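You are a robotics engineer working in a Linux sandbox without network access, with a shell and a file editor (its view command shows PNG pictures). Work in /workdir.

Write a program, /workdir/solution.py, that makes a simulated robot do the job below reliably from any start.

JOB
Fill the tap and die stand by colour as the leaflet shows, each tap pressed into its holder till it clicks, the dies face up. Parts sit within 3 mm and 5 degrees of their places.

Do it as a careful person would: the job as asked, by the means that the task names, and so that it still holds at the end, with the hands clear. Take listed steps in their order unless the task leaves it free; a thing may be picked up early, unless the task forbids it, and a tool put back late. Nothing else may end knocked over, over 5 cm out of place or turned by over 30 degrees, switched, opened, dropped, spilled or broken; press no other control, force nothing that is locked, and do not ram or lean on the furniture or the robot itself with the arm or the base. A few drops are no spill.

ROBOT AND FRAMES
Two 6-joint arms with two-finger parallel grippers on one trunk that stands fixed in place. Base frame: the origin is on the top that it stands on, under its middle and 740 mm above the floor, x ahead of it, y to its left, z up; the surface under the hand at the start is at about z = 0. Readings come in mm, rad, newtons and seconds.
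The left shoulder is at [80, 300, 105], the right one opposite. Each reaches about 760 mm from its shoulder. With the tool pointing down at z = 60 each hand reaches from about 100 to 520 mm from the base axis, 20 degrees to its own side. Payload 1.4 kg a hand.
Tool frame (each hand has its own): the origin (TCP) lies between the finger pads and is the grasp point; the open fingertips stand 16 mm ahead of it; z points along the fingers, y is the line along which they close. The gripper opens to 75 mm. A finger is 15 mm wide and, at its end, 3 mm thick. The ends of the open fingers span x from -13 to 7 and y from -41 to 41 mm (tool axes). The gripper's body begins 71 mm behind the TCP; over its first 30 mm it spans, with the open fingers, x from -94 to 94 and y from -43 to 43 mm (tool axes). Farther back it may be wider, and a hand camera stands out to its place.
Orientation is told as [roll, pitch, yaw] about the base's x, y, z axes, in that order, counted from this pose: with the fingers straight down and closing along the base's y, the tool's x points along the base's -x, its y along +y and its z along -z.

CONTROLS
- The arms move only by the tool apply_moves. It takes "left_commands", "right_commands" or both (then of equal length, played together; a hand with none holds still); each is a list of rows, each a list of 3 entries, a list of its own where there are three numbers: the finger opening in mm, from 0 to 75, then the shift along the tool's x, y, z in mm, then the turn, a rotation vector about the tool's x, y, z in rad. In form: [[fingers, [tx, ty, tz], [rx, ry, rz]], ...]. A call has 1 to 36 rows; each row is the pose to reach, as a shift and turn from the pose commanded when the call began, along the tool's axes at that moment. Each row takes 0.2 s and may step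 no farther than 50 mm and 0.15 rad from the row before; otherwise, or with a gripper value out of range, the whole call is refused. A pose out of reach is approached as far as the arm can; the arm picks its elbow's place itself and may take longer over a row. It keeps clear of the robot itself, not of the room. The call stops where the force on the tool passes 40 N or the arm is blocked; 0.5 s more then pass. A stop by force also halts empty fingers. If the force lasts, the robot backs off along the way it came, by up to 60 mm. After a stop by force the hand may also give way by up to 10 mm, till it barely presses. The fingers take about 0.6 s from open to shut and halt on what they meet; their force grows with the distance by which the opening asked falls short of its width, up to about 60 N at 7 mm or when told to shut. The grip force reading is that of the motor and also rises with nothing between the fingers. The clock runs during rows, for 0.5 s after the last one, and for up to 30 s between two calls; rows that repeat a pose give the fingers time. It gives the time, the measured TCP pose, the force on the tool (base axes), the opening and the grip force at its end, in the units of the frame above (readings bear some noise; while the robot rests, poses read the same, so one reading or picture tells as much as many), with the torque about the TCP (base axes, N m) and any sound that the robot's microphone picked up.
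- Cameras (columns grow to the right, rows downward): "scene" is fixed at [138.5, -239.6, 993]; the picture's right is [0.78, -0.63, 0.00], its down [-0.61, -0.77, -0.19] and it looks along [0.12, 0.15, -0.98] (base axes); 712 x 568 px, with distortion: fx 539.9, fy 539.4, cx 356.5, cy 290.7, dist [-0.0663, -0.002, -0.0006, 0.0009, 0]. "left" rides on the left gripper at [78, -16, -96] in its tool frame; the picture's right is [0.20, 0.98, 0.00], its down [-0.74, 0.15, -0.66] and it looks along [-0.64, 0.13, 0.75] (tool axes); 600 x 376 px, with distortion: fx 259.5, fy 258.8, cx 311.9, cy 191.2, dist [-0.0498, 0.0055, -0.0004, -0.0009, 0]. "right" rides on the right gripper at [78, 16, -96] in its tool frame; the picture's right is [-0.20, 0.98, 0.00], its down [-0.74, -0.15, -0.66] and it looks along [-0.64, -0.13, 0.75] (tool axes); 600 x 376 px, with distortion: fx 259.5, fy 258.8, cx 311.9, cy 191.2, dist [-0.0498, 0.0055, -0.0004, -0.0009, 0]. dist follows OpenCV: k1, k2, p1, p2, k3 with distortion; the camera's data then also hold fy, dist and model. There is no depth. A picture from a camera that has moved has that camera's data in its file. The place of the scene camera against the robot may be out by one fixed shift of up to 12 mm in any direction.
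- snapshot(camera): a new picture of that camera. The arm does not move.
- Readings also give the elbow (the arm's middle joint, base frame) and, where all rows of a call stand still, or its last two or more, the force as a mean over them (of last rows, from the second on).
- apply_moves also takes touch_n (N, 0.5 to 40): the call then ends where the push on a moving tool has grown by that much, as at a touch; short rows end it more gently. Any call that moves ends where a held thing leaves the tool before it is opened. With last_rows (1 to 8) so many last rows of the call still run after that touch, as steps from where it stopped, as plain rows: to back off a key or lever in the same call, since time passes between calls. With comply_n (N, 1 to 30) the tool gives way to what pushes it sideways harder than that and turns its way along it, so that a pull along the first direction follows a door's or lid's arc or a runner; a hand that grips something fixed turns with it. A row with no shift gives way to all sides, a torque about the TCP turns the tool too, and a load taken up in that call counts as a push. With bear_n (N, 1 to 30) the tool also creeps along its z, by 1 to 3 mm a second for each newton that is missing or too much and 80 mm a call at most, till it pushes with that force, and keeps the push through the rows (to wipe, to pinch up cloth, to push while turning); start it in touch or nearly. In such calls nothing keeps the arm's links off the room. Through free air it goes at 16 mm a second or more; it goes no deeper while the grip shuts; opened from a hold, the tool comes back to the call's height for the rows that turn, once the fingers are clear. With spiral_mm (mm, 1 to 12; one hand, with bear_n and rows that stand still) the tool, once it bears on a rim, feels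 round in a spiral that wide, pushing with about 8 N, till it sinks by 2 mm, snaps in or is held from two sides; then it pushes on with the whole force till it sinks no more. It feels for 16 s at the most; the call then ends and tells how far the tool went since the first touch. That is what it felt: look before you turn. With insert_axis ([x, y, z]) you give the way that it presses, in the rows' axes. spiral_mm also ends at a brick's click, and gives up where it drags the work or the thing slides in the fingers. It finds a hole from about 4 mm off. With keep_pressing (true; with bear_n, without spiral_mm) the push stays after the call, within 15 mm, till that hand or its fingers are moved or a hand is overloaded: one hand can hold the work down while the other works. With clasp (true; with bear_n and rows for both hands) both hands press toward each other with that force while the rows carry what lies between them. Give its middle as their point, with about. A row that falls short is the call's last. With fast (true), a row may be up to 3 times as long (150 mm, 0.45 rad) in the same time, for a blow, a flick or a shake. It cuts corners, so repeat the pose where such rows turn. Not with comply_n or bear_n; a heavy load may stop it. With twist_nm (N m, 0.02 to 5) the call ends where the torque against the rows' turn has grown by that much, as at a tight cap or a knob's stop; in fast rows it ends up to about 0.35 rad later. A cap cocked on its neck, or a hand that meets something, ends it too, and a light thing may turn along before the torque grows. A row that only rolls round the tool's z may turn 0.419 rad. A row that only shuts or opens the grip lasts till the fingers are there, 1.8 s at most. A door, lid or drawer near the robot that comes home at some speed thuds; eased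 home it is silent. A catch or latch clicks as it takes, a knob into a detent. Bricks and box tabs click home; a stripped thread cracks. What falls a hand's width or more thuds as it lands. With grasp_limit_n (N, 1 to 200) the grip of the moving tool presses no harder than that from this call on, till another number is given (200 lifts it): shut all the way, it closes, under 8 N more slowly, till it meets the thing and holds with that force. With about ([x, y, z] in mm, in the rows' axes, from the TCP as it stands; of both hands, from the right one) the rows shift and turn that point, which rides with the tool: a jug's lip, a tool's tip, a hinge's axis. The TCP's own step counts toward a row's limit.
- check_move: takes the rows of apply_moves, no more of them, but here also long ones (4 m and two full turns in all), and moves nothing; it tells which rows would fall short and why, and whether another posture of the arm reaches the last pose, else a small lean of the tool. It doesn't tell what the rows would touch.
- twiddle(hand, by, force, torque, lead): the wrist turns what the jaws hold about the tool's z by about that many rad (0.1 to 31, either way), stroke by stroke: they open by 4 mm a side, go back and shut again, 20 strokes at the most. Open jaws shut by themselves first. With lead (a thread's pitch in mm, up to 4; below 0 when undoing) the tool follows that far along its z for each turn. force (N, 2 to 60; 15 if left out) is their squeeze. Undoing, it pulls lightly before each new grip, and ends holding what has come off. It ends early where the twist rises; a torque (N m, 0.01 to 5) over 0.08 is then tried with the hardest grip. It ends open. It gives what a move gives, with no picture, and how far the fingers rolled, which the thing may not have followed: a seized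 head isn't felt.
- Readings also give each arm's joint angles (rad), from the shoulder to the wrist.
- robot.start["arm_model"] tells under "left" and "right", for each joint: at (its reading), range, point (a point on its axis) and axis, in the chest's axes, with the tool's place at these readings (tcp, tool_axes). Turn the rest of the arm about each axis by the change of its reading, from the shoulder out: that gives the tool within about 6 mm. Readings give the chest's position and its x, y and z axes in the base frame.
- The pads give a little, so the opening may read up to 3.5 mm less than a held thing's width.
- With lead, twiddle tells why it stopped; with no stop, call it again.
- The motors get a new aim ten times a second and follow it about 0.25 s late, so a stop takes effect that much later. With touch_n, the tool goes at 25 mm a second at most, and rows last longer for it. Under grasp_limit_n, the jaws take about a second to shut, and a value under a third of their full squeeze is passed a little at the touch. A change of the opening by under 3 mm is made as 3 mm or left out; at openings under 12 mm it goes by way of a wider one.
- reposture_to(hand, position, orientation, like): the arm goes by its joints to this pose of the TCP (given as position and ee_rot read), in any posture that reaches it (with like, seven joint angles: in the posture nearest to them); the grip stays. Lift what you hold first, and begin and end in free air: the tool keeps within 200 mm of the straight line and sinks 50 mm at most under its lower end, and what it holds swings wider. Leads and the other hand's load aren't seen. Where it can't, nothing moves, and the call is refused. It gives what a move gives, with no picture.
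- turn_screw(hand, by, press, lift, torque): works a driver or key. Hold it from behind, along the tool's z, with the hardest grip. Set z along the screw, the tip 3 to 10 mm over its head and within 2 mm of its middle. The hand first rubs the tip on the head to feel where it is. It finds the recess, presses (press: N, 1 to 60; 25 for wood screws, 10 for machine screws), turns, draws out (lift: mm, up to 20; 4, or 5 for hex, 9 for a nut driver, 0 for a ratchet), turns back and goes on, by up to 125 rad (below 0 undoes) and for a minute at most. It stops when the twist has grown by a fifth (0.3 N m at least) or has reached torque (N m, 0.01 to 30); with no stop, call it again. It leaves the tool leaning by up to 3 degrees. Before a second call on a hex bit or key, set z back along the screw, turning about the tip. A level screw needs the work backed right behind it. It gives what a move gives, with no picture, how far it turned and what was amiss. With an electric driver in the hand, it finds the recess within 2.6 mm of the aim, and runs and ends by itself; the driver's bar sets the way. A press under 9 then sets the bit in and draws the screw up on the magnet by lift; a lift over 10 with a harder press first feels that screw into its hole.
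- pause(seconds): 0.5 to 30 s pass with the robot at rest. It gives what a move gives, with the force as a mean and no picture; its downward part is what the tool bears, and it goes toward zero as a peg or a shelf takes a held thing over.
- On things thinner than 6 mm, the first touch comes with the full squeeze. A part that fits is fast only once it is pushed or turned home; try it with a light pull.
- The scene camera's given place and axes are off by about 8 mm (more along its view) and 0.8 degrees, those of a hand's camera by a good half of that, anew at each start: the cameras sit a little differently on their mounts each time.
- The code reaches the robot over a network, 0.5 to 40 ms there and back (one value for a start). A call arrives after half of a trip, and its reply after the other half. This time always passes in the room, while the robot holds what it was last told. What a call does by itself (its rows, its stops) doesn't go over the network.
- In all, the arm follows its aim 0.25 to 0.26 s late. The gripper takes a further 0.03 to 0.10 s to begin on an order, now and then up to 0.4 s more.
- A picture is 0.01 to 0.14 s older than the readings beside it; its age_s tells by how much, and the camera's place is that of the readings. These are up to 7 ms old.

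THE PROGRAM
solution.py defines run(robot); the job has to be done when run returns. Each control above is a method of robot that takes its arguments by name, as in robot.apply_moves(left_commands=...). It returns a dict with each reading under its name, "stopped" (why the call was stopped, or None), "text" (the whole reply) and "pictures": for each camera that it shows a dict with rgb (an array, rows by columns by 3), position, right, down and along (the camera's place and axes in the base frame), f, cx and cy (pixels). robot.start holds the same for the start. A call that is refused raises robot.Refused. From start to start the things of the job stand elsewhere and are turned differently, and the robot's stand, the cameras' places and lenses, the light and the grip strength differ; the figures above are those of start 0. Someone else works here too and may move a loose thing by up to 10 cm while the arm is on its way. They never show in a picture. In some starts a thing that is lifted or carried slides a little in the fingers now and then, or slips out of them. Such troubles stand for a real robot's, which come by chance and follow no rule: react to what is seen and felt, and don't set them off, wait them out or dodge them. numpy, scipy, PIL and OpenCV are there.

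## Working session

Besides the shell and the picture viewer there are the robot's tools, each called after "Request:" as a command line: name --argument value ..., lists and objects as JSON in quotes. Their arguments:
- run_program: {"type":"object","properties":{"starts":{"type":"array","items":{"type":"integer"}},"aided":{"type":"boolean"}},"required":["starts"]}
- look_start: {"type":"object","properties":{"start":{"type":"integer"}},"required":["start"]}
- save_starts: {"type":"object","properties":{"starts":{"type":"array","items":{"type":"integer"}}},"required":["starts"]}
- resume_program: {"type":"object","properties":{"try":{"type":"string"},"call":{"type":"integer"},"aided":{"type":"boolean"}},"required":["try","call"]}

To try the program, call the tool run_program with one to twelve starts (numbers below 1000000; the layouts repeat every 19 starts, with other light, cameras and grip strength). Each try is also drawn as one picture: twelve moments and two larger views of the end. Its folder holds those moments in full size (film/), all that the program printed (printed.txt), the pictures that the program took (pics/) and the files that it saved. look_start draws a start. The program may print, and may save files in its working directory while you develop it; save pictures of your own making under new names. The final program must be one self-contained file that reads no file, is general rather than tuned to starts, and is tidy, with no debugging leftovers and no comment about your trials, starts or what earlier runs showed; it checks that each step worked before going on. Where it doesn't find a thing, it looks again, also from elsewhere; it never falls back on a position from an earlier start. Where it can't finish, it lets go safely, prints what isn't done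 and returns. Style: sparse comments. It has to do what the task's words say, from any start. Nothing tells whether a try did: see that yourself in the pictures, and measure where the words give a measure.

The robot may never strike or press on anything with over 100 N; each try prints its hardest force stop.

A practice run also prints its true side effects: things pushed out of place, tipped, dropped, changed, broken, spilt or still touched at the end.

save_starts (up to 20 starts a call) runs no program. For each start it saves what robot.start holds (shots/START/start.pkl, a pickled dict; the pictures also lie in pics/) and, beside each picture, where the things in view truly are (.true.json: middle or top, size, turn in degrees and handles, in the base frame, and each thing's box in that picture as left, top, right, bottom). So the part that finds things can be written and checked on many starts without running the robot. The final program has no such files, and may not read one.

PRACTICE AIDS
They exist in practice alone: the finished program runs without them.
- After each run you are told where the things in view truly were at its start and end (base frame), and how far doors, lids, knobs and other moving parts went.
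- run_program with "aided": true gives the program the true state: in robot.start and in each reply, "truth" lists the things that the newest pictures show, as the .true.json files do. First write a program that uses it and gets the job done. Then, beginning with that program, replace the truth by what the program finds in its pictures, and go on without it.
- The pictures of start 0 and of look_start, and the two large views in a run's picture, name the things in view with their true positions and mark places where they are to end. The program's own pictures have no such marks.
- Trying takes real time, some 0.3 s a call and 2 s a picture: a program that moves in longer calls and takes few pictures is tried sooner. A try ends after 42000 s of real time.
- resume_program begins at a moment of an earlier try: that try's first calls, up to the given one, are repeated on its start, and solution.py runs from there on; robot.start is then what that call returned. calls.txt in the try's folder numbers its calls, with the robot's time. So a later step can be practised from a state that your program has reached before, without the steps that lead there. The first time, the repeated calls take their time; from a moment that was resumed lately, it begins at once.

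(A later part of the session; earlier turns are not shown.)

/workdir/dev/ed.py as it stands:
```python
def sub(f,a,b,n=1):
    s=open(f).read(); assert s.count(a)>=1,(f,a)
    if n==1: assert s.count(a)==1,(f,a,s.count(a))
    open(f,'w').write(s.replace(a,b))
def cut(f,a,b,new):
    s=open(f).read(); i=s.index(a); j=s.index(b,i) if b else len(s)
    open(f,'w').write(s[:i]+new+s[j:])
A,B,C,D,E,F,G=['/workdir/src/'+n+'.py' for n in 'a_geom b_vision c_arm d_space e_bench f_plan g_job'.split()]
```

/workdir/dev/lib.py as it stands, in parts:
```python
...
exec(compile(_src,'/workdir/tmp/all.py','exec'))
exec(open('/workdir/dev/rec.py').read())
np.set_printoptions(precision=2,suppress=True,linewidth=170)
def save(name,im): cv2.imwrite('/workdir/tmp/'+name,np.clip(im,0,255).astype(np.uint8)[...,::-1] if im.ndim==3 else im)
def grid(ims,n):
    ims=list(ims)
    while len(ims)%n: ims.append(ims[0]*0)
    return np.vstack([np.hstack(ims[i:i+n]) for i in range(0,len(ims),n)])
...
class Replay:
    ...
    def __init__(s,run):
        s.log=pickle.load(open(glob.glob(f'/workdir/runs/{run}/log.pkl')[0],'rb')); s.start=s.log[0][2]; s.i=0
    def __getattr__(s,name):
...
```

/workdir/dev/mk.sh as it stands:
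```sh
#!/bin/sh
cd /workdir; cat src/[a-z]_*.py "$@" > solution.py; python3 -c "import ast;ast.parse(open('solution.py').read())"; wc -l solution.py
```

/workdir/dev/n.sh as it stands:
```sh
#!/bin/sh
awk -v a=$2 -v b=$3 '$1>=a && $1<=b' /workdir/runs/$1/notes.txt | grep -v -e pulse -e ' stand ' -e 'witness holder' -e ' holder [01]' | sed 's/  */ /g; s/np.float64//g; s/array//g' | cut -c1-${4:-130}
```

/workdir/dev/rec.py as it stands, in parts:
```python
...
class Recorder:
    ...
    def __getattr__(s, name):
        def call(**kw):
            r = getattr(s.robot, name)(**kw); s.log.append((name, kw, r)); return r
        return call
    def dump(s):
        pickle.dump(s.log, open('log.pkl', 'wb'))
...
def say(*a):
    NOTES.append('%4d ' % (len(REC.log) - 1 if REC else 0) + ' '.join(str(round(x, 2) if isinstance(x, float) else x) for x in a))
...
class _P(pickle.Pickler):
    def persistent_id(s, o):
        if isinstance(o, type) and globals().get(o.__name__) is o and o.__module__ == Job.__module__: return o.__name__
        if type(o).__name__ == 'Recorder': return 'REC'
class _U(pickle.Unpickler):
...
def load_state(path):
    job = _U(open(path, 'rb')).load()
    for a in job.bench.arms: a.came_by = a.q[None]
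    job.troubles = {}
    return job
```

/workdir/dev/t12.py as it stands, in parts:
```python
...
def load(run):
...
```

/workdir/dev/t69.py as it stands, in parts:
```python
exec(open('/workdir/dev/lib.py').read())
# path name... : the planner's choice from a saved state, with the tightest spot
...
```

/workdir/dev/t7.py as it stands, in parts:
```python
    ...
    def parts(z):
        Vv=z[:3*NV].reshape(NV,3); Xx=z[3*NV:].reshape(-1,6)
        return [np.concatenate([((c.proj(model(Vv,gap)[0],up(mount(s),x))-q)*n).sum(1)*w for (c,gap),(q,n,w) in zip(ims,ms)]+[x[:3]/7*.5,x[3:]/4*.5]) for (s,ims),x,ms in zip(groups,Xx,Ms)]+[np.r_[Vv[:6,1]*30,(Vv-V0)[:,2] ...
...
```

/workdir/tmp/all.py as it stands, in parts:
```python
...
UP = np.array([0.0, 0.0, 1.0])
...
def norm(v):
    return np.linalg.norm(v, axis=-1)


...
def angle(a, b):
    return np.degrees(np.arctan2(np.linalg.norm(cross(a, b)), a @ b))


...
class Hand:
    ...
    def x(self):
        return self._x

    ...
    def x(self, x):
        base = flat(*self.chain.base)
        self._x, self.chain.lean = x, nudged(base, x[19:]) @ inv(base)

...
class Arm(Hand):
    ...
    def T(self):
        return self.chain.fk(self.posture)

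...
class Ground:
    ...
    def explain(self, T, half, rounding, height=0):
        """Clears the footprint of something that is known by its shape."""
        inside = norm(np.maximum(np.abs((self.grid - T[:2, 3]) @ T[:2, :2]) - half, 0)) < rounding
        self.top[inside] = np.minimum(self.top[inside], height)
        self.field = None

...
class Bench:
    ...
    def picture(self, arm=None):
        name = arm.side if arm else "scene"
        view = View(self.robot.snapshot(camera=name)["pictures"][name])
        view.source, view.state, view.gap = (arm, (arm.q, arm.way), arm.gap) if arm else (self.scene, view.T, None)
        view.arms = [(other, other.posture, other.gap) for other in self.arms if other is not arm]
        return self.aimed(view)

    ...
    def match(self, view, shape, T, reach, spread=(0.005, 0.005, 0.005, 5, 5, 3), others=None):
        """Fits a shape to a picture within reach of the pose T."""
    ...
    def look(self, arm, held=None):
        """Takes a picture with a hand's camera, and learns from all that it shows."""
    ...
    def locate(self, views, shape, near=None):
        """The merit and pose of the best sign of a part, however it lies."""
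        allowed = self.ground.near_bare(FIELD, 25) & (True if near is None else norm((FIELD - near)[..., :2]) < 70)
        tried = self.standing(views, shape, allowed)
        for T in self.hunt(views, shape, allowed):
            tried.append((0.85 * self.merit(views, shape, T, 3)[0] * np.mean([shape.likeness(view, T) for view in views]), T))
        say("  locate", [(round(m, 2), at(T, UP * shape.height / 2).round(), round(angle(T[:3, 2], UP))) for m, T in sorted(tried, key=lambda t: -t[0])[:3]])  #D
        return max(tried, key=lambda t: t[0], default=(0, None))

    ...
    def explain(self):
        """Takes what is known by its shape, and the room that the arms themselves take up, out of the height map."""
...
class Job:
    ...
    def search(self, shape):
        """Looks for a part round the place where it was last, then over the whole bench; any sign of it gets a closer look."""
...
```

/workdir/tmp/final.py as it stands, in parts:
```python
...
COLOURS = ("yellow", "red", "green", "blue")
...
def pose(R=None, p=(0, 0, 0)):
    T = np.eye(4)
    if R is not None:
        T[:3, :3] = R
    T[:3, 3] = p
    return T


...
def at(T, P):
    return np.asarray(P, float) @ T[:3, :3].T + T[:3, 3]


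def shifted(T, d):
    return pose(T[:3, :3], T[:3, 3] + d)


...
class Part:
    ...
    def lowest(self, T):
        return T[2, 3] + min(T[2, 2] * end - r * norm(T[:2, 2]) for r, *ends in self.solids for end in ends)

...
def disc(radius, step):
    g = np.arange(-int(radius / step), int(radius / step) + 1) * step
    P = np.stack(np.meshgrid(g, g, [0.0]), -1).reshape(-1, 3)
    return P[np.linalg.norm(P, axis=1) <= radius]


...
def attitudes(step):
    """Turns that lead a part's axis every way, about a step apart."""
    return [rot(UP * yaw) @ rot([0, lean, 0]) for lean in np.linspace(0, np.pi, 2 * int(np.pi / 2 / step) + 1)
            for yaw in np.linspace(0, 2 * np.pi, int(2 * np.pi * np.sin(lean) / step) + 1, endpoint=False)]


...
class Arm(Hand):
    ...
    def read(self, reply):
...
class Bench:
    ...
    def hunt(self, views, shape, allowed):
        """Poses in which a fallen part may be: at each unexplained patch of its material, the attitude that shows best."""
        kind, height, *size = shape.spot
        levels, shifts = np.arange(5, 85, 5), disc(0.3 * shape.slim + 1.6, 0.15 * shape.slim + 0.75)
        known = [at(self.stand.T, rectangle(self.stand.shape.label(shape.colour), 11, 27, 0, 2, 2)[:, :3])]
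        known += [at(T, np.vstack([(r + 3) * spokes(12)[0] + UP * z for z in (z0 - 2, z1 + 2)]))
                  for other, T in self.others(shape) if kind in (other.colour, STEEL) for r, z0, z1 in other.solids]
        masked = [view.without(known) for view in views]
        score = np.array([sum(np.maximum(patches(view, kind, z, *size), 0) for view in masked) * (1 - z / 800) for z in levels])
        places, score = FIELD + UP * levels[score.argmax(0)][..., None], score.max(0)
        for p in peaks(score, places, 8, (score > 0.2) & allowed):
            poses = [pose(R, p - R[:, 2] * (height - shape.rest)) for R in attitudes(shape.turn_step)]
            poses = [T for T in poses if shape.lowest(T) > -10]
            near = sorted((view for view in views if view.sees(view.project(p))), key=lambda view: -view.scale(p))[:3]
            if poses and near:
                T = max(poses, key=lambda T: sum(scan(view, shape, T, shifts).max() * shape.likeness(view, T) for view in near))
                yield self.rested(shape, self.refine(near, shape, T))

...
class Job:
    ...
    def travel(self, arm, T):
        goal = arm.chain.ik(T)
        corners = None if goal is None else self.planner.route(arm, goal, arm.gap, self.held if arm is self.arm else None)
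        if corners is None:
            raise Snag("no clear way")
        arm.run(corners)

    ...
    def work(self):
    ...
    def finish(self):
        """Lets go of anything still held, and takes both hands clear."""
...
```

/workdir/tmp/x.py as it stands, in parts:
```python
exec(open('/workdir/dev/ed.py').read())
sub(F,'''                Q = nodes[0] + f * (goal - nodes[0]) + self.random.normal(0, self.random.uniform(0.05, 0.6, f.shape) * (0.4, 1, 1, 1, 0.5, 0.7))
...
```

View /workdir/tmp/a.png

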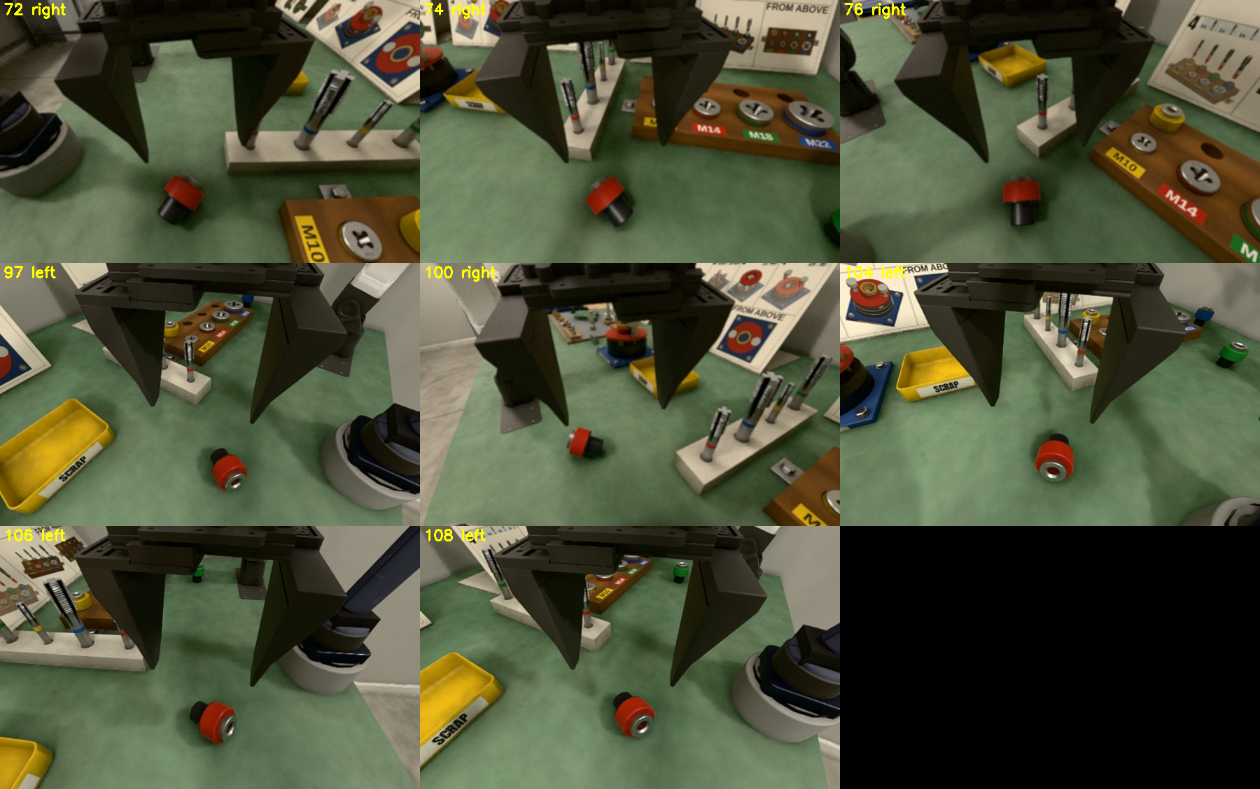

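```bash
cd /workdir && export OMP_NUM_THREADS=1 OPENBLAS_NUM_THREADS=1 && python3 - <<'E'
exec(open('dev/ed.py').read())
sub(E,'''        levels, shifts = np.arange(5, 85, 5), disc(0.3 * shape.slim + 1.6, 0.15 * shape.slim + 0.75)
''','''        turned = [pose(R, -R[:, 2] * (height - shape.rest)) for R in attitudes(shape.turn_step)]
        levels, shifts = np.arange(5, 85, 5), disc(0.3 * shape.slim + 1.6, 0.15 * shape.slim + 0.75)
        levels = levels[levels + max(map(shape.lowest, turned)) > -5]
''')
sub(E,'''            poses = [pose(R, p - R[:, 2] * (height - shape.rest)) for R in attitudes(shape.turn_step)]
            poses = [T for T in poses if shape.lowest(T) > -10]
''','''            poses = [shifted(T, p) for T in turned if shape.lowest(T) + p[2] > -10]
''')
sub(E,'            if poses and near:\n','            if near:\n')
sub(E,'[(round(m, 2), at(T','[(round(float(m), 2), at(T')
E
cat > dev/e16.py <<'E'


class Dropper(Recorder):
    """Practice only: opens the fingers once in the first carry of chosen parts."""
    def apply_moves(s, **kw):
        job = s.job; key = list(kw)[0]; rows = kw[key]; call = Recorder.__getattr__(s, 'apply_moves')
        if job.held and job.held[0].name in s.todo and s.carrying and key.startswith(job.arm.side) and len(rows) > 4:
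            s.todo.remove(job.held[0].name); k = int(s.random.integers(2, len(rows)))
            rows = [[min(job.arm.gap + 10, 75) if i >= k else r[0], r[1], r[2]] for i, r in enumerate(rows[:k + 2])]
            rows += [rows[-1]] * 3
            try: r = call(**{key: rows[:36]})
            except s.Refused: return call(**kw)
            r = dict(call(**{key: [[0, [0, 0, 0], [0, 0, 0]]] * 3})); r['stopped'] = 'test drop'
            say('DROP', job.held[0].name, k, len(kw[key]))
            return r
        return call(**kw)


def run(robot):
    global REC
    REC = Dropper(robot); REC.carrying = False
    REC.random = np.random.default_rng(int(abs(robot.start['left_position'][0]) * 1000 + abs(robot.start['right_position'][1]) * 10) + SEED)
    REC.todo = [c + ' ' + k for k, n in KINDS.items() for c in REC.random.choice(COLOURS, n, replace=False)]
    try:
        job = REC.job = Job(REC); travel = job.travel
        def watched(arm, T):
            REC.carrying = True
            try: travel(arm, T)
            finally: REC.carrying = False
        job.travel = watched
        with contextlib.suppress(Snag): job.work()
        job.finish()
    except Exception: say(traceback.format_exc()); print(traceback.format_exc()[-400:])
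    finish()
E
python3 - <<'E'
s=open('/workdir/dev/rec.py').read()
s=s.replace("if type(o).__name__ == 'Recorder': return 'REC'","if type(o).__name__ in ('Recorder', 'Dropper') or getattr(o, '__name__', '') == 'watched': return 'REC'")
s=s.replace("    job.troubles = {}\n","    job.troubles = {}; job.__dict__.pop('travel', None)\n")
open('/workdir/dev/rec.py','w').write(s)
E
printf '\nSEED = 0; KINDS = dict(die=2, holder=2, tap=2)\n' > tmp/cfg.py; sh dev/mk.sh dev/rec.py dev/e16.py tmp/cfg.py; python3 dev/final.py | head -4
```

```text
2289 solution.py
undefined set()
unused defs []
unused imports []
unused attrs set()
```

Request:
run_program --starts '[404,405,406,407]' --aided true

```text
start 404: the program ran to its end; ended at 3140 s after 1254 calls; force stops 0; side effects: none; picture: runs/030_start404/film.png
truly, at the start (base frame, mm): yellow tap holder middle [261.0, -342.0, 23.0], turned -32.0 degrees; yellow banded die middle [344.0, 129.0, 6.0], turned 179.0 degrees; red tap holder middle [534.0, -350.0, 23.0], turned -96.0 degrees; red banded die middle [242.0, 164.0, 7.0], turned -47.0 degrees; green tap holder middle [204.0, -206.0, 23.0], turned -134.0 degrees; green banded die middle [443.0, 147.0, 9.0], turned -93.0 degrees; blue tap holder middle [449.0, -358.0, 23.0], turned 75.0 degrees; blue banded die middle [126.0, 177.0, 11.0], turned -51.0 degrees; yellow ringed tap middle [400.0, 66.0, 49.0], turned -91.0 degrees; red ringed tap middle [270.0, 68.0, 54.0], turned -91.0 degrees; green ringed tap middle [465.0, 65.0, 61.0], turned -91.0 degrees; blue ringed tap middle [335.0, 67.0, 64.0], turned -91.0 degrees; knurled nut middle [357.0, 388.0, 86.0], turned -90.0 degrees; scrap tray middle [357.0, 261.0, 15.0], turned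 -90.0 degrees; chaser middle [333.0, 409.0, 45.0], turned -135.0 degrees; pipe guide middle [357.0, 433.0, 77.0], turned -90.0 degrees
truly, at the end (base frame, mm): yellow tap holder middle [407.0, -50.0, 29.0], turned -18.0 degrees; yellow banded die middle [347.0, -50.0, 27.0], turned -4.0 degrees; red tap holder middle [484.0, -417.0, 19.0], turned -111.0 degrees; red banded die middle [347.0, -115.0, 29.0], turned -103.0 degrees; green tap holder middle [407.0, -182.0, 29.0], turned -113.0 degrees; green banded die middle [377.0, 20.0, 15.0], turned 50.0 degrees; blue tap holder middle [407.0, -254.0, 29.0], turned 48.0 degrees; blue banded die middle [347.0, -254.0, 33.0], turned -177.0 degrees; yellow ringed tap middle [407.0, -50.0, 72.0], turned -95.0 degrees; red ringed tap middle [270.0, 69.0, 54.0], turned -91.0 degrees; green ringed tap middle [449.0, -154.0, 27.0], turned 79.0 degrees; blue ringed tap middle [407.0, -254.0, 87.0], turned -138.0 degrees; die head cover middle [357.0, 433.0, 71.0], turned -90.0 degrees; scrap tray middle [357.0, 261.0, 15.0], turned -90.0 degrees; draining block middle [368.0, 68.0, 14.0], turned -91.0 degrees; die head leaflet middle [666.0, 378.0, 133.0], turned -90.0 degrees
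Not done: green die (the arm was stopped), red holder (the arm was stopped), red tap, green tap (the arm was stopped)
real time 3239

start 405: the program ran to its end; ended at 2291 s after 1207 calls; force stops 0; side effects: none; picture: runs/030_start405/film.png
truly, at the start (base frame, mm): yellow tap holder middle [270.0, -623.0, 23.0], turned -120.0 degrees; yellow banded die middle [563.0, -126.0, 6.0], turned 24.0 degrees; red tap holder middle [454.0, -359.0, 23.0], turned 103.0 degrees; red banded die middle [320.0, -103.0, 7.0], turned -70.0 degrees; green tap holder middle [135.0, -540.0, 23.0], turned 107.0 degrees; green banded die middle [430.0, -126.0, 9.0], turned -165.0 degrees; blue tap holder middle [453.0, -603.0, 23.0], turned 71.0 degrees; blue banded die middle [173.0, -167.0, 11.0], turned 148.0 degrees; yellow ringed tap middle [402.0, -194.0, 49.0], turned -90.0 degrees; red ringed tap middle [272.0, -194.0, 54.0], turned -90.0 degrees; green ringed tap middle [467.0, -194.0, 61.0], turned -90.0 degrees; blue ringed tap middle [337.0, -194.0, 64.0], turned -90.0 degrees; knurled nut middle [357.0, 228.0, 86.0], turned -90.0 degrees; chaser middle [381.0, 207.0, 45.0], turned 45.0 degrees; pipe guide middle [357.0, 183.0, 77.0], turned -90.0 degrees; die head cover middle [357.0, 183.0, 71.0], turned -90.0 degrees
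truly, at the end (base frame, mm): yellow tap holder middle [407.0, -300.0, 29.0], turned -50.0 degrees; yellow banded die middle [505.0, -109.0, 15.0], turned -24.0 degrees; red tap holder middle [407.0, -365.0, 29.0], turned 33.0 degrees; red banded die middle [347.0, -366.0, 29.0], turned -120.0 degrees; green tap holder middle [407.0, -432.0, 29.0], turned 147.0 degrees; green banded die middle [347.0, -432.0, 31.0], turned 62.0 degrees; blue tap holder middle [407.0, -504.0, 29.0], turned -97.0 degrees; blue banded die middle [347.0, -504.0, 33.0], turned 14.0 degrees; yellow ringed tap middle [350.0, -342.0, 31.0], turned -94.0 degrees; red ringed tap middle [407.0, -365.0, 77.0], turned -102.0 degrees; green ringed tap middle [382.0, -321.0, 34.0], turned -103.0 degrees; blue ringed tap middle [407.0, -504.0, 87.0], turned -142.0 degrees; knurled nut middle [357.0, 228.0, 86.0], turned -90.0 degrees; pipe guide middle [357.0, 183.0, 77.0], turned -90.0 degrees; die head cover middle [357.0, 183.0, 71.0], turned -90.0 degrees; chaser middle [381.0, 207.0, 45.0], turned 45.0 degrees
Not done: yellow die (the arm met something), yellow tap (the arm was stopped), green tap (the arm was stopped)
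real time 2250

start 406: the program ran to its end; ended at 2215 s after 986 calls; force stops 0; side effects: none; picture: runs/030_start406/film.png
truly, at the start (base frame, mm): yellow tap holder middle [323.0, -386.0, 23.0], turned -74.0 degrees; yellow banded die middle [341.0, 188.0, 6.0], turned -76.0 degrees; red tap holder middle [399.0, -154.0, 23.0], turned 154.0 degrees; red banded die middle [267.0, 127.0, 7.0], turned 98.0 degrees; green tap holder middle [183.0, -362.0, 23.0], turned 143.0 degrees; green banded die middle [447.0, 117.0, 9.0], turned -125.0 degrees; blue tap holder middle [372.0, -238.0, 23.0], turned -161.0 degrees; blue banded die middle [8.0, 100.0, 11.0], turned 53.0 degrees; yellow ringed tap middle [302.0, 56.0, 49.0], turned -90.0 degrees; red ringed tap middle [172.0, 56.0, 54.0], turned -90.0 degrees; green ringed tap middle [367.0, 56.0, 61.0], turned -90.0 degrees; blue ringed tap middle [237.0, 56.0, 64.0], turned -90.0 degrees; knurled nut middle [257.0, 388.0, 86.0], turned -90.0 degrees; scrap tray middle [257.0, 261.0, 15.0], turned -90.0 degrees; die head leaflet middle [566.0, 378.0, 133.0], turned -90.0 degrees; tap set leaflet middle [566.0, -183.0, 133.0], turned -89.0 degrees
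truly, at the end (base frame, mm): 
Not done: yellow die (the arm was stopped), red die (the arm was stopped)
real time 2571

start 407: the program ran to its end; ended at 3667 s after 1433 calls; force stops 0; side effects: none; picture: runs/030_start407/film.png
truly, at the start (base frame, mm): yellow tap holder middle [227.0, -341.0, 23.0], turned -78.0 degrees; yellow banded die middle [409.0, 270.0, 6.0], turned 149.0 degrees; red tap holder middle [427.0, -324.0, 23.0], turned 177.0 degrees; green tap holder middle [212.0, -118.0, 23.0], turned -126.0 degrees; green banded die middle [462.0, 146.0, 9.0], turned -98.0 degrees; blue tap holder middle [346.0, -385.0, 23.0], turned -79.0 degrees; blue banded die middle [112.0, 103.0, 11.0], turned 137.0 degrees; red ringed tap middle [210.0, 52.0, 54.0], turned -89.0 degrees; blue ringed tap middle [275.0, 53.0, 64.0], turned -89.0 degrees; knurled nut middle [307.0, 388.0, 86.0], turned -90.0 degrees; scrap tray middle [307.0, 261.0, 15.0], turned -90.0 degrees; chaser middle [331.0, 409.0, 45.0], turned -45.0 degrees; pipe guide middle [307.0, 433.0, 77.0], turned -90.0 degrees; die head cover middle [307.0, 433.0, 71.0], turned -90.0 degrees; knurled nut middle [307.0, 478.0, 86.0], turned -90.0 degrees; die head leaflet middle [616.0, 378.0, 133.0], turned -90.0 degrees
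truly, at the end (base frame, mm): yellow tap holder middle [357.0, -50.0, 29.0], turned 146.0 degrees; yellow banded die middle [297.0, -50.0, 27.0], turned 158.0 degrees; red tap holder middle [32.0, -123.0, 23.0], turned 180.0 degrees; red banded die middle [297.0, -115.0, 29.0], turned 173.0 degrees; green tap holder middle [357.0, -182.0, 29.0], turned -104.0 degrees; green banded die middle [297.0, -182.0, 31.0], turned -175.0 degrees; blue tap holder middle [357.0, -254.0, 29.0], turned -174.0 degrees; blue banded die middle [281.0, 299.0, 27.0], turned 21.0 degrees; yellow ringed tap middle [357.0, -50.0, 72.0], turned -77.0 degrees; red ringed tap middle [210.0, 49.0, 54.0], turned -90.0 degrees; green ringed tap middle [357.0, -182.0, 84.0], turned -113.0 degrees; blue ringed tap middle [327.0, -235.0, 34.0], turned -64.0 degrees; knurled nut middle [307.0, 388.0, 86.0], turned -90.0 degrees; pipe guide middle [307.0, 433.0, 77.0], turned -90.0 degrees; die head cover middle [307.0, 433.0, 71.0], turned -90.0 degrees; chaser middle [331.0, 409.0, 45.0], turned -45.0 degrees
Not done: blue die (the arm was stopped), red holder (the arm was stopped), red tap, blue tap (the part is not where it was)
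real time 3481
```

```bash
cd /workdir && cat > dev/drops.py <<'E'
import glob,re,sys
for f in sorted(glob.glob('/workdir/runs/%s*/notes.txt'%sys.argv[1])):
    L=open(f).read().split('\n'); print('==',f.split('/')[-2]); cur=None; ev={}; lasttrue={}
    for l in L:
        m=re.match(r'\s*(\d+) (\w+) (die|holder|tap) (left|right) \(yaw (\S+) tilt (\S+)\) (\S+) \[(.*)\]',l)
        if m: cur=m[2]+' '+m[3]; ev.setdefault(cur,[]).append('%s:%s%s/%s c%s>%s'%(m[1],m[4][0],m[5],m[6],m[7],','.join(str(round(float(x))) for x in m[8].split())))
        m=re.match(r'\s*(\d+) DROP',l)
        if m: ev[cur].append('DROP@'+m[1])
        if 'left the tool' in l: ev[cur].append('SLIP')
        m=re.match(r'\s*(\d+) SNAG (.*)',l)
        if m and cur and not ev[cur][-1].startswith(('DROP','SLIP')): ev[cur].append('!'+m[2].replace('the ','')[:22])
        m=re.match(r'\s*(\d+)\s+found \[(.*)\] (\d+)',l)
        if m: pend='F%s(%s t%s)'%(m[1],','.join(str(round(float(x))) for x in m[2].split()),m[3]); fl=m[1]; ev.setdefault('?',[]).append(pend)
        m=re.match(r'\s*(\d+)\s+TRUE (\w+) (?:banded |tap |ringed )(\w+) \[(.*)\] tilt (\d+)',l)
        if m:
            k=m[2]+' '+m[3]; t='T(%s t%s)'%(m[4].replace('.0','').replace(' ',''),m[5])
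            if ev.get('?'): ev.setdefault(k,[]).append(ev['?'].pop())
            if lasttrue.get(k)!=t: ev.setdefault(k,[]).append(t); lasttrue[k]=t
    for k,e in ev.items():
        if any(x.startswith(('DROP','SLIP')) for x in e) or k=='?' and e: print(' ',k+':',' '.join(e)[:int(sys.argv[2]) if len(sys.argv)>2 else 600])
E
python3 dev/drops.py 030 520
```

```text
== 030_start404
  red die: 44:l-14/20 c6.2>339,-124,22 DROP@57 T(312,147,7 t0) F65(312,139,7 t0) 66:l-8/20 c9.6>339,-124,22 T(347,-115,29 t0)
  green die: 95:l0/10 c9.3>150,-75,0 DROP@106 T(376,20,15 t18)
  red holder: 408:r-7/20 c5.2>400,-125,6 DROP@420 T(485,-415,19 t90) F1249(469,-430,19 t90) T(484,-417,19 t90)
  blue holder: 552:r1/10 c1.9>396,-264,6 DROP@563 T(417,-323,19 t71) F571(404,-333,19 t73) 662:r-107/0 c33.0>109,-45,19 !grasp missed T(417,-323,18 t72) 673:r-107/20 c42.8>109,-45,19 !grasp missed 683:r72/0 c57.1>150,60,19 !grasp missed 694:r-107/10 c64.0>109,-45,19 !grasp missed 705:r-107/27 c73.0>109,-45,19 !grasp missed T(421,-324,19 t71) 716:r72/-10 c81.8>236,-15,19 736:r29/48 c15.9>105,-75,0 !part is not where it w T(226,-25,19 t71) 740:r31/44 c9.7>105,-75,0 758:r31/0 c2.4>396,-264,6 T(407,-254,29 t0)
  yellow tap: 793:r34/20 c4.8>401,-60,28 DROP@805 T(413,15,44 t0) F820(300,-75,53 t4) 820:r43/20 c1.9>401,-60,28 !part is not where it w F844(409,3,44 t0) 844:r40/20 c3.0>401,-60,28 T(407,-50,72 t0)
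  green tap: 884:r41/32 c9.0>398,-192,28 DROP@895 T(449,-154,27 t68) F912(440,-166,29 t68)
== 030_start405
  red die: 42:r-10/0 c4.6>347,-364,22 !part is not where it w T(244,-87,7 t0) F58(244,-84,7 t0) 58:r49/10 c3.5>347,-364,22 DROP@69 T(327,-106,7 t0) F77(327,-103,7 t0) 77:r24/20 c7.2>347,-363,22 T(347,-365,29 t0)
  yellow die: 154:r143/-37 c28.7>90,-75,0 DROP@168 T(505,-109,15 t90) F205(369,133,100 t1) 205:r90/36 c11.0>120,-15,0 SLIP F242(366,136,101 t1) 242:r66/27 c10.2>348,-302,22 SLIP F298(367,137,100 t1) 298:r66/27 c10.2>348,-302,22 SLIP F327(366,136,101 t1) 327:r66/36 c10.1>195,-15,0 SLIP F347(366,136,101 t1) 347:r66/36 c10.1>195,-15,0 SLIP F407(365,136,101 t1) 407:r66/36 c10.0>120,-15,0 SLIP F459(364,224,102 t1) 459:l-13/20 c9.0>225,-45,0 SLIP F488(365,224,102 t1) 488:l-13/20 c9.0>225,-45,0 SLIP F513(365,225,102 t1) 513:l-13/20 c9.
  red holder: 655:r2/10 c6.0>406,-369,6 DROP@667 T(398,-361,40 t41) F675(398,-364,41 t41) 677:r-7/48 c9.5>407,-369,6 T(407,-365,29 t0)
  blue holder: 735:r-14/20 c6.0>404,-508,6 DROP@749 T(400,-591,19 t90) F757(394,-595,19 t90) 757:r-10/48 c17.8>105,-75,0 778:r56/10 c3.2>403,-508,6 T(407,-504,29 t0)
  yellow tap: 809:r64/10 c3.0>408,-304,28 DROP@823 T(358,-340,31 t90) F839(360,-342,32 t89)
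  green tap: 871:r13/20 c2.8>405,-436,28 DROP@883 T(382,-321,34 t88) F902(382,-324,34 t89)
== 030_start406
  yellow die: 42:l1/10 c4.0>238,-50,22 DROP@54 T(345,8,6 t0) F64(336,6,6 t0)
  ?: F587(346,-3,21 t90) F646(399,-100,8 t89) F807(397,-68,8 t89) F817(398,-67,8 t89) F937(296,-182,84 t0)
  red die: 64:l19/-10 c10.3>237,-115,22 DROP@78 T(303,13,7 t180) F88(295,13,7 t0)
  yellow holder: 209:r28/-10 c7.6>298,-51,6 DROP@221 T(359,-62,19 t90) F247(350,-62,19 t90) 343:r29/0 c41.2>120,-120,19 365:l-90/20 c37.8>390,165,19 386:l0/48 c17.6>360,165,0 404:l-24/10 c2.5>298,-50,6 T(307,-50,29 t0)
  red holder: 247:r71/10 c2.3>297,-116,6 DROP@259 T(298,-111,40 t41) F272(289,-111,40 t41) 272:l-47/40 c5.9>297,-116,6 !grasp missed 434:r85/10 c10.7>390,-60,0 !grasp missed 445:l-95/20 c11.9>360,165,0 470:l-12/20 c4.7>297,-115,6 !part is not where it w T(365,157,18 t72) F485(359,156,19 t73) 485:l-115/40 c44.5>390,-90,19 502:r-90/-42 c20.9>390,-60,0 522:l-35/20 c4.9>297,-115,6 !arm met something T(334,-98,51 t2) T(307,-115,29 t0)
  yellow tap: 562:r68/10 c3.7>298,-50,28 DROP@577 679:r6/27 c71.5>360,114,5 698:l90/-37 c46.1>298,-50,28 735:r46/10 c2.0>298,-50,28
  green tap: 620:r49/20 c3.3>297,-182,28 DROP@631 772:l-65/27 c67.9>390,-10,7 796:r89/44 c50.6>297,-182,28 !part is not where it w 807:r91/44 c74.6>297,-182,28 !part is not where it w 817:l-88/27 c82.7>156,-120,7 838:l0/0 c76.6>360,114,7 857:l90/-37 c56.1>297,-182,28 886:r26/10 c3.0>297,-182,28 !part is not where it w 937:r-9/20 c7.6>297,-182,28
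== 030_start407
  green die: 101:l-8/40 c9.5>105,-90,0 DROP@112 T(451,-266,9 t180) F124(450,-257,9 t0) 124:r42/10 c3.3>294,-176,22 T(297,-182,31 t180)
  blue die: 152:r23/0 c5.4>295,-248,22 DROP@163 T(281,299,27 t149)
  yellow holder: 352:r35/10 c2.5>352,-43,6 DROP@364 T(358,-154,45 t90) F677(534,-195,19 t90) T(535,-206,19 t90) 677:r-4/32 c48.7>131,-90,19 700:r29/10 c32.8>135,-49,19 721:r120/48 c18.9>105,-90,0 740:r55/10 c2.1>352,-43,6 T(357,-50,29 t0) !arm met something
  red holder: 454:r-2/10 c1.7>353,-108,6 DROP@466 T(507,-196,23 t180) T(469,-130,23 t180) F1270(466,-121,22 t180) 1270:r75/48 c86.8>64,-90,19 !no clear way T(464,-131,30 t179) !no clear way T(463,-132,43 t179) !no clear way T(464,-131,45 t179) 1292:l29/-20 c61.3>120,-79,19 SLIP T(32,-123,23 t180)
  blue tap: 946:r59/20 c2.8>356,-247,28 DROP@957 T(327,-235,34 t91) F965(326,-229,34 t93) !arm met something 1402:r27/48 c109.0>165,-84,9 !part is not where it w F1412(325,-229,34 t92) 1414:r27/40 c122.4>80,14,9 !part is not where it w F1424(325,-229,36 t89) 1426:r27/44 c159.6>165,-84,9 !part is not where it w
```

```bash
cd /workdir && export OMP_NUM_THREADS=1 && python3 - <<'E'
import pickle,glob,numpy as np,re
for d in sorted(glob.glob('runs/0[123]*')):
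    try: log=pickle.load(open(d+'/log.pkl','rb'))
    except Exception: continue
    if d.endswith('030_start405'): continue
    for i,(n,kw,r) in enumerate(log):
        if n=='apply_moves' and 'left the tool' in str(r.get('stopped')):
            side=list(kw)[0].split('_')[0]; j=i
            while not (log[j][0]=='apply_moves' and list(log[j][1])[0].startswith(side) and log[j][2][side+'_finger_gap']>log[i-1][2].get(side+'_finger_gap',0)+5 and log[j][1][side+'_commands'][0][0]>0): j-=1
            p0=np.array(log[j][2][side+'_position']); p=np.array(r[side+'_position'])
            print(d[5:],i,'calls since open',i-j,'row',re.search(r'row (\d+)',r['stopped'])[1],'of',len(kw[side+'_commands']),'moved',(p-p0).round(),'dt',round(r['clock']-log[j][2]['clock'],1))
E
ls runs/0[12]*/log.pkl | wc -l; grep -c "SLID" runs/02[1-8]*/notes.txt | tr '\n' ' ' | sed 's/runs\///g; s/\/notes.txt//g'
```

```text
015_start200 135 calls since open 5 row 5 of 35 moved [ 72. -24. 136.] dt 6.2
015_start203 201 calls since open 5 row 6 of 14 moved [-46.  36.  26.] dt 6.4
018_start253 79 calls since open 4 row 3 of 3 moved [ 4. -1. 15.] dt 3.3
021_start286 103 calls since open 5 row 7 of 36 moved [ 56. -39. 186.] dt 5.9
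022_start293 155 calls since open 5 row 5 of 25 moved [ 34. -46. 101.] dt 6.2
023_start302 306 calls since open 4 row 3 of 3 moved [ 3. -1. 17.] dt 3.3
026_start311 408 calls since open 4 row 6 of 6 moved [ 2. -2. 38.] dt 4.1
029_start402 63 calls since open 5 row 6 of 23 moved [63.  2. 58.] dt 5.4
029_start402 95 calls since open 5 row 30 of 36 moved [-27. 153.  28.] dt 10.3
030_start407 1304 calls since open 5 row 27 of 36 moved [82. 16. 49.] dt 10.1
50
021_start286:1 021_start288:1 021_start289:0 021_start290:0 022_start292:1 022_start293:1 022_start294:0 022_start299:0 023_start300:0 023_start301:5 023_start302:4 023_start303:2 025_start295:2 025_start297:3 025_start298:0 025_start319:3 026_start285:1 026_start311:4 026_start319:1 026_start321:0 028_start402:1 
```

```bash
cd /workdir && cat > dev/pics.py <<'E'
exec(open('/workdir/dev/lib.py').read())
# scale cols run:from:count ...  first hand pictures from a call on
ims=[]; sc=float(sys.argv[1])
for a in sys.argv[3:]:
    run,n,c=a.split(':'); log=pickle.load(open(glob.glob(f'/workdir/runs/{run}/log.pkl')[0],'rb')); n=int(n); c=int(c)
    while c and n<len(log):
        if log[n][0]=='snapshot' and log[n][1]['camera']!='scene':
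            k,p=list(log[n][2]['pictures'].items())[0]; c-=1
            im=np.ascontiguousarray(np.array(p['rgb'])[::-1,::-1]); cv2.putText(im,'%s %d %s'%(run[-3:],n,k),(5,20),0,0.7,(255,255,0),2); ims.append(cv2.resize(im,None,fx=sc,fy=sc,interpolation=cv2.INTER_AREA))
        n+=1
save('a.png',grid(ims,int(sys.argv[2])))
E
export OMP_NUM_THREADS=1; python3 dev/pics.py 0.7 3 030_start404:107:2 030_start404:421:2 030_start405:169:2 030_start407:164:2 030_start407:365:2 030_start407:467:2; for a in "404 107 116" "404 421 432" "407 365 376" "407 467 480"; do set -- $a; sh dev/n.sh 030_start$1 $2 $3 140; done
```

```text
 109 locate [(-0.03, ([572., 375., 9.]), 0), (-0.04, ([536., 387., 51.]), 0), (-0.05, ([ 539., -273., 9.]), 0)]
 113 locate [(-0.0, ([257., 274., 9.]), 0), (-0.04, ([ 737., -354., 9.]), 0), (-0.05, ([372., 8., 9.]), 0)]
 116 locate [(-0.0, ([257., 274., 9.]), 0), (-0.07, ([371., 10., 9.]), 0), (-0.09, ([ 737., -354., 9.]), 0)]
 422 locate [(0.14, ([ 469., -432., 26.]), 145)]
 424 locate [(0.01, ([ 461., -419., 40.]), 154), (-0.02, ([586., 224., 48.]), 81), (-0.05, ([734., 62., 59.]), 144)]
 426 locate [(0.01, ([ 461., -419., 40.]), 154), (-0.02, ([586., 224., 48.]), 81), (-0.05, ([734., 62., 59.]), 144)]
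 428 locate [(0.12, ([ 471., -432., 19.]), 90), (-0.04, ([579., 460., 67.]), 54), (-0.08, ([560., 426., 77.]), 54)]
 432 locate [(0.15, ([ 472., -434., 19.]), 90)]
 366 locate [(-0.1, ([ 383., -130., 19.]), 81), (-0.1, ([305., 27., 25.]), 133), (-0.1, ([ 365., -255., 28.]), 126)]
 370 locate [(0.03, ([259., 329., 25.]), 139), (0.02, ([259., 220., 26.]), 148), (0.0, ([328., 218., 25.]), 138)]
 373 locate [(0.03, ([259., 329., 25.]), 139), (0.03, ([329., 220., 25.]), 132), (0.02, ([259., 220., 26.]), 148)]
 375 locate [(0.03, ([329., 220., 25.]), 132), (-0.03, ([319., 321., 26.]), 153), (-0.04, ([255., 230., 41.]), 112)]
 468 locate [(0.13, ([ 503., -186., 22.]), 180)]
 474 locate [(-0.31, ([ 503., -188., 26.]), 144)]
 478 locate [(0.05, ([ 503., -186., 22.]), 180), (0.05, ([741., 251., 48.]), 167), (0.05, ([699., 165., 80.]), 161)]
```

View /workdir/tmp/a.png

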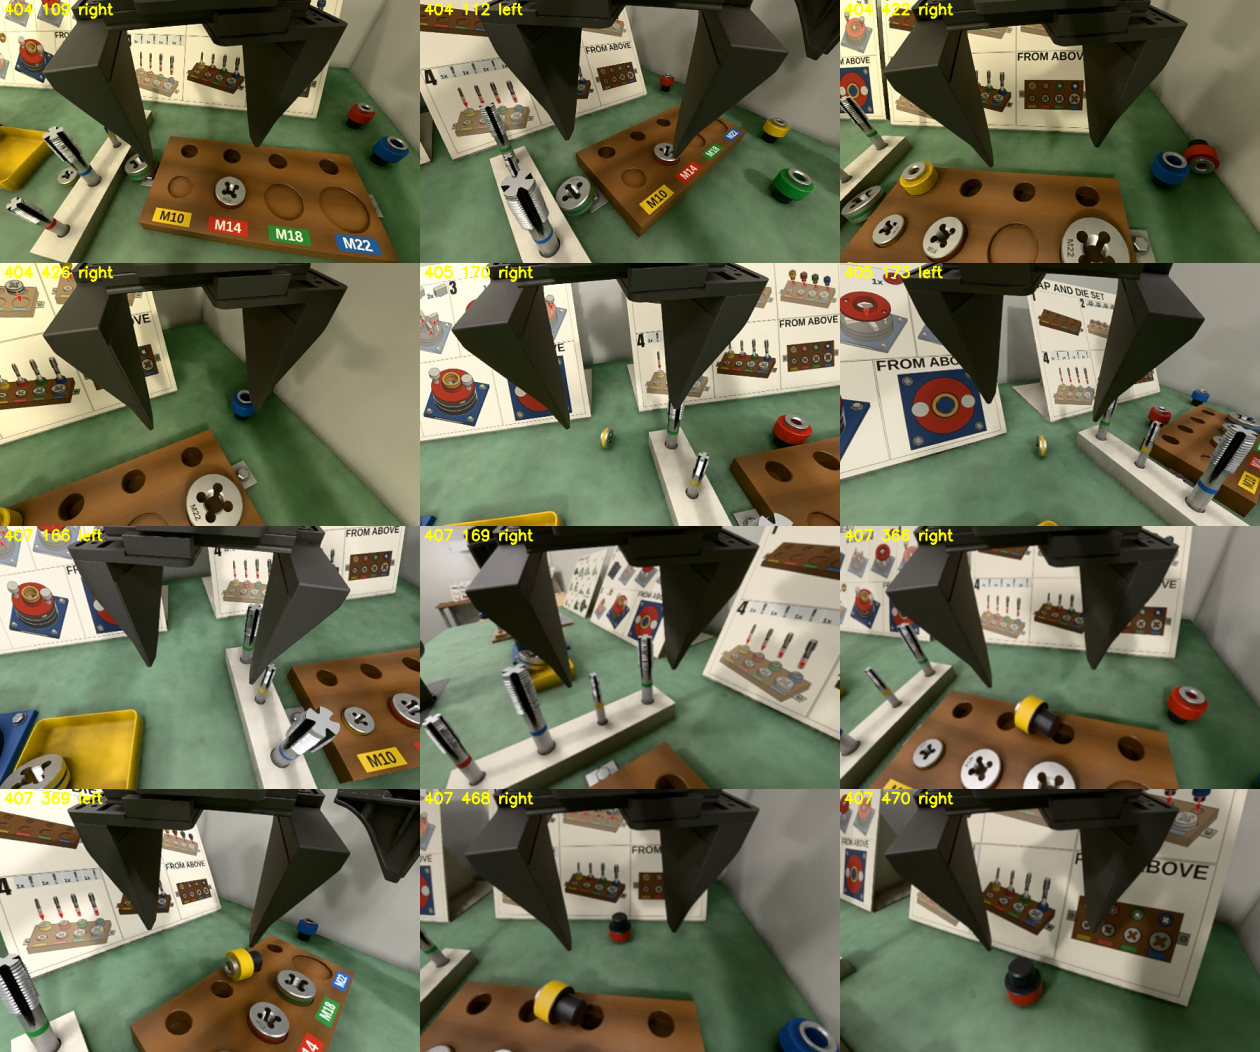

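```bash
cd /workdir && export OMP_NUM_THREADS=1 OPENBLAS_NUM_THREADS=1 && cat > dev/t77.py <<'E'
exec(open('/workdir/dev/lib.py').read())
# dataset of fallen parts: run, state, name, truth, windows of calls
import re
cases=[]
for d in sorted(sum((glob.glob('/workdir/runs/'+r+'*') for r in sys.argv[1:]),[])):
    log=pickle.load(open(d+'/log.pkl','rb')); L=open(d+'/notes.txt').read().split('\n'); cur=None
    states=sorted(int(f.split('_')[-1][:-4]) for f in glob.glob(d+'/state_*.pkl'))
    for l in L:
        m=re.match(r'\s*(\d+) (\w+) (die|holder|tap) (left|right) \(yaw',l)
        if m: cur=m[2]+' '+m[3]
        m=re.match(r'\s*(\d+) DROP',l)
        if not m: continue
        n=int(m[1]); c,k=cur.split(); tn=c+{'die':' banded die','holder':' tap holder','tap':' ringed tap'}[k]
        snaps=[]; tr=None
        for j in range(n+1,len(log)):
            if log[j][0]!='snapshot': continue
            if any(re.match(r'\s*%d \w+ (die|holder|tap) (left|right)'%i,x) for i in range(max(n+1,j-6),j) for x in L if '(yaw' in x): break
            t=[t for t in log[j][2]['truth'] if t['name']==tn]
            if t: tr=tr or t[0]
            snaps.append(j)
            if len(snaps)>=9: break
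        if not tr: print('no truth',d[-12:],cur); continue
        pics=[]
        for j in snaps:
            i=j
            while log[i][0]!='apply_moves': i-=1
            pics.append((j,log[j][1]['camera'],log[j][2]['pictures'],{k:v for k,v in log[i][2].items() if k.startswith(('left','right'))},any(t['name']==tn for t in log[j][2]['truth'])))
        cases.append(dict(run=d[-12:],state=d+'/state_%d.pkl'%max(s for s in states if s<n),name=cur,centre=np.array(tr['centre']),tilt=tr['tilt'],pics=pics,all=log[snaps[0]][2]['truth']))
        print(len(cases)-1,d[-12:],cur,tr['centre'],tr['tilt'],''.join(p[1][0].upper() if p[4] else p[1][0] for p in pics))
pickle.dump(cases,open('/workdir/tmp/fallen.pkl','wb'))
E
python3 dev/t77.py 030
cat > dev/t78.py <<'E'
exec(open('/workdir/dev/lib.py').read())
cases=pickle.load(open('/workdir/tmp/fallen.pkl','rb'))
def setup(c):
    job=load_state(c['state']); b=job.bench; s=[s for s in b.shapes if s.name==c['name']][0]; b.things.pop(s,None); b.explain(); views=[]
    for j,cam,pics,reply,seen in c['pics']:
        for a in b.arms: a.read(reply); a.way=np.zeros(6)
        b.robot=type('R',(),{'snapshot':staticmethod(lambda camera:{'pictures':pics})})
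        arm=None if cam=='scene' else [a for a in b.arms if a.side==cam][0]
        views.append(b.look(arm) if arm else b.picture())
    return job,b,s,views
if __name__=='__main__' and not sys.argv[0].endswith('t79.py'):
  for i in (map(int,sys.argv[1:]) if sys.argv[1:] else range(len(cases))):
    c=cases[i]; job,b,s,views=setup(c); row=[]; t=time.time()
    for k in [k for k in range(len(views)) if c['pics'][k][1]!='scene'][:6]:
        e=k+1+(k+1<len(views) and c['pics'][k+1][1]=='scene'); m,T=b.locate(views[max(e-3,0):e],s)
        if T is None: row.append('-'); continue
        d=at(T,UP*s.height/2)-c['centre']; tl=angle(T[:3,2],UP); dt=abs(tl-c['tilt'])
        if isinstance(s,Die): dt=min(dt,abs(180-tl-c['tilt']))
        row.append(('%.2f'%m if norm(d[:2])<32 and dt<15 and abs(d[2])<8 else '(%.2f t%d z%d)'%(m,tl,d[2]) if norm(d[:2])<45 else 'X%.2f'%m)+('' if c['pics'][k][4] else '?'))
    print(i,c['run'][-3:],c['name'],c['centre'],c['tilt'],'|',' '.join(row),'| %ds'%(time.time()-t),flush=True)
E
(python3 dev/t78.py $(seq 0 2 23) > tmp/o1.txt 2>&1 & python3 dev/t78.py $(seq 1 2 23) > tmp/o2.txt 2>&1; wait); sort -n tmp/o1.txt tmp/o2.txt
```

```text
0 030_start404 red die [312.0, 147.0, 7.0] 0 LLLL
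1 030_start404 green die [376.0, 20.0, 15.0] 18 RLSRRLLSR
2 030_start404 red holder [484.0, -417.0, 19.0] 90 RSRRRRRSR
3 030_start404 blue holder [417.0, -323.0, 19.0] 71 RRRRRRSRR
4 030_start404 yellow tap [413.0, 15.0, 44.0] 0 RLSRRRR
5 030_start404 green tap [449.0, -154.0, 27.0] 68 RLSRRRRR
6 030_start405 red die [327.0, -106.0, 7.0] 0 RRRR
7 030_start405 yellow die [505.0, -109.0, 15.0] 90 RLSLLLRLL
8 030_start405 red holder [398.0, -361.0, 40.0] 41 RRRR
9 030_start405 blue holder [400.0, -591.0, 19.0] 90 RRRR
10 030_start405 yellow tap [358.0, -340.0, 31.0] 90 RRRRSRRR
11 030_start405 green tap [382.0, -321.0, 34.0] 88 RSRRRRSRR
12 030_start406 yellow die [345.0, 8.0, 6.0] 0 RLLL
13 030_start406 red die [303.0, 13.0, 7.0] 180 RLLL
14 030_start406 yellow holder [359.0, -62.0, 19.0] 90 RLSRRRRSL
15 030_start406 red holder [298.0, -111.0, 40.0] 41 RLSRRR
no truth 030_start406 yellow tap
no truth 030_start406 green tap
16 030_start407 green die [451.0, -266.0, 9.0] 180 RRRR
17 030_start407 blue die [281.0, 299.0, 27.0] 149 LRSLLLRSL
18 030_start407 yellow holder [358.0, -154.0, 45.0] 90 RLSRRRRSR
19 030_start407 red holder [507.0, -196.0, 23.0] 180 RRRRLSRRR
20 030_start407 blue tap [327.0, -235.0, 34.0] 91 RRRRRRLRS
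      ~~~~~^^^
      ~~~~~^^^
    c=cases[i]; job,b,s,views=setup(c); row=[]; t=time.time()
    c=cases[i]; job,b,s,views=setup(c); row=[]; t=time.time()
  File "/workdir/dev/t78.py", line 13, in <module>
  File "/workdir/dev/t78.py", line 13, in <module>
0 404 red die [312. 147.   7.] 0 | 0.51 1.09 1.71 1.66 | 3s
IndexError: list index out of range
IndexError: list index out of range
Traceback (most recent call last):
Traceback (most recent call last):
1 404 green die [376.  20.  15.] 18 | X-0.03 (-0.01 t0 z-6) X-0.01 X-0.01 X-0.09 X-0.08 | 7s
2 404 red holder [ 484. -417.   19.] 90 | (0.05 t132 z11) (0.05 t132 z11) 0.12 (0.12 t148 z6) (0.12 t148 z6) X-0.05 | 11s
3 404 blue holder [ 417. -323.   19.] 71 | 0.37 0.66 1.17 1.21 1.26 0.56 | 6s
4 404 yellow tap [413.  15.  44.] 0 | X0.08 X0.03 X0.12 X0.41 X0.47 X0.03 | 42s
5 404 green tap [ 449. -154.   27.] 68 | X0.05 0.41 X0.02 0.41 (0.56 t57 z10) 0.50 | 30s
6 405 red die [ 327. -106.    7.] 0 | 0.45 1.01 1.67 1.84 | 3s
7 405 yellow die [ 505. -109.   15.] 90 | X-0.04 X0.11 X0.78 X0.86 X-0.09 X-0.08 | 6s
8 405 red holder [ 398. -361.   40.] 41 | 0.50 0.98 1.55 1.58 | 7s
9 405 blue holder [ 400. -591.   19.] 90 | 0.33 0.57 0.89 0.89 | 3s
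10 405 yellow tap [ 358. -340.   31.] 90 | (0.24 t87 z-17) (0.19 t87 z-17) 0.34 X0.06 (0.19 t107 z-6) 0.60 | 30s
11 405 green tap [ 382. -321.   34.] 88 | X0.00 X0.00 X0.00 (0.04 t94 z-21) 0.30 0.30 | 6s
12 406 yellow die [345.   8.   6.] 0 | 0.27 0.68 1.24 1.17 | 3s
13 406 red die [303.  13.   7.] 180 | 0.23 0.62 0.95 1.07 | 4s
14 406 yellow holder [359. -62.  19.] 90 | (0.00 t72 z0) X-0.01 X-0.01 X-0.04 X0.01 X-0.05 | 15s
15 406 red holder [ 298. -111.   40.] 41 | (-0.05 t164 z-14) 0.76 0.87 1.03 1.31 | 14s
16 407 green die [ 451. -266.    9.] 180 | 0.22 0.78 1.44 1.80 | 4s
17 407 blue die [281. 299.  27.] 149 | X-0.04 X-0.09 X-0.09 X-0.05 X-0.11 X-0.07 | 7s
18 407 yellow holder [ 358. -154.   45.] 90 | X-0.04 X0.03 X0.03 (0.05 t87 z-21) X0.00 X0.04 | 13s
19 407 red holder [ 507. -196.   23.] 180 | X-0.04 X-0.05 X-0.05 X-0.20 X0.29 X0.28 | 9s
20 407 blue tap [ 327. -235.   34.] 91 | 0.38 0.77 1.16 1.24 X0.22 0.72 | 29s
```

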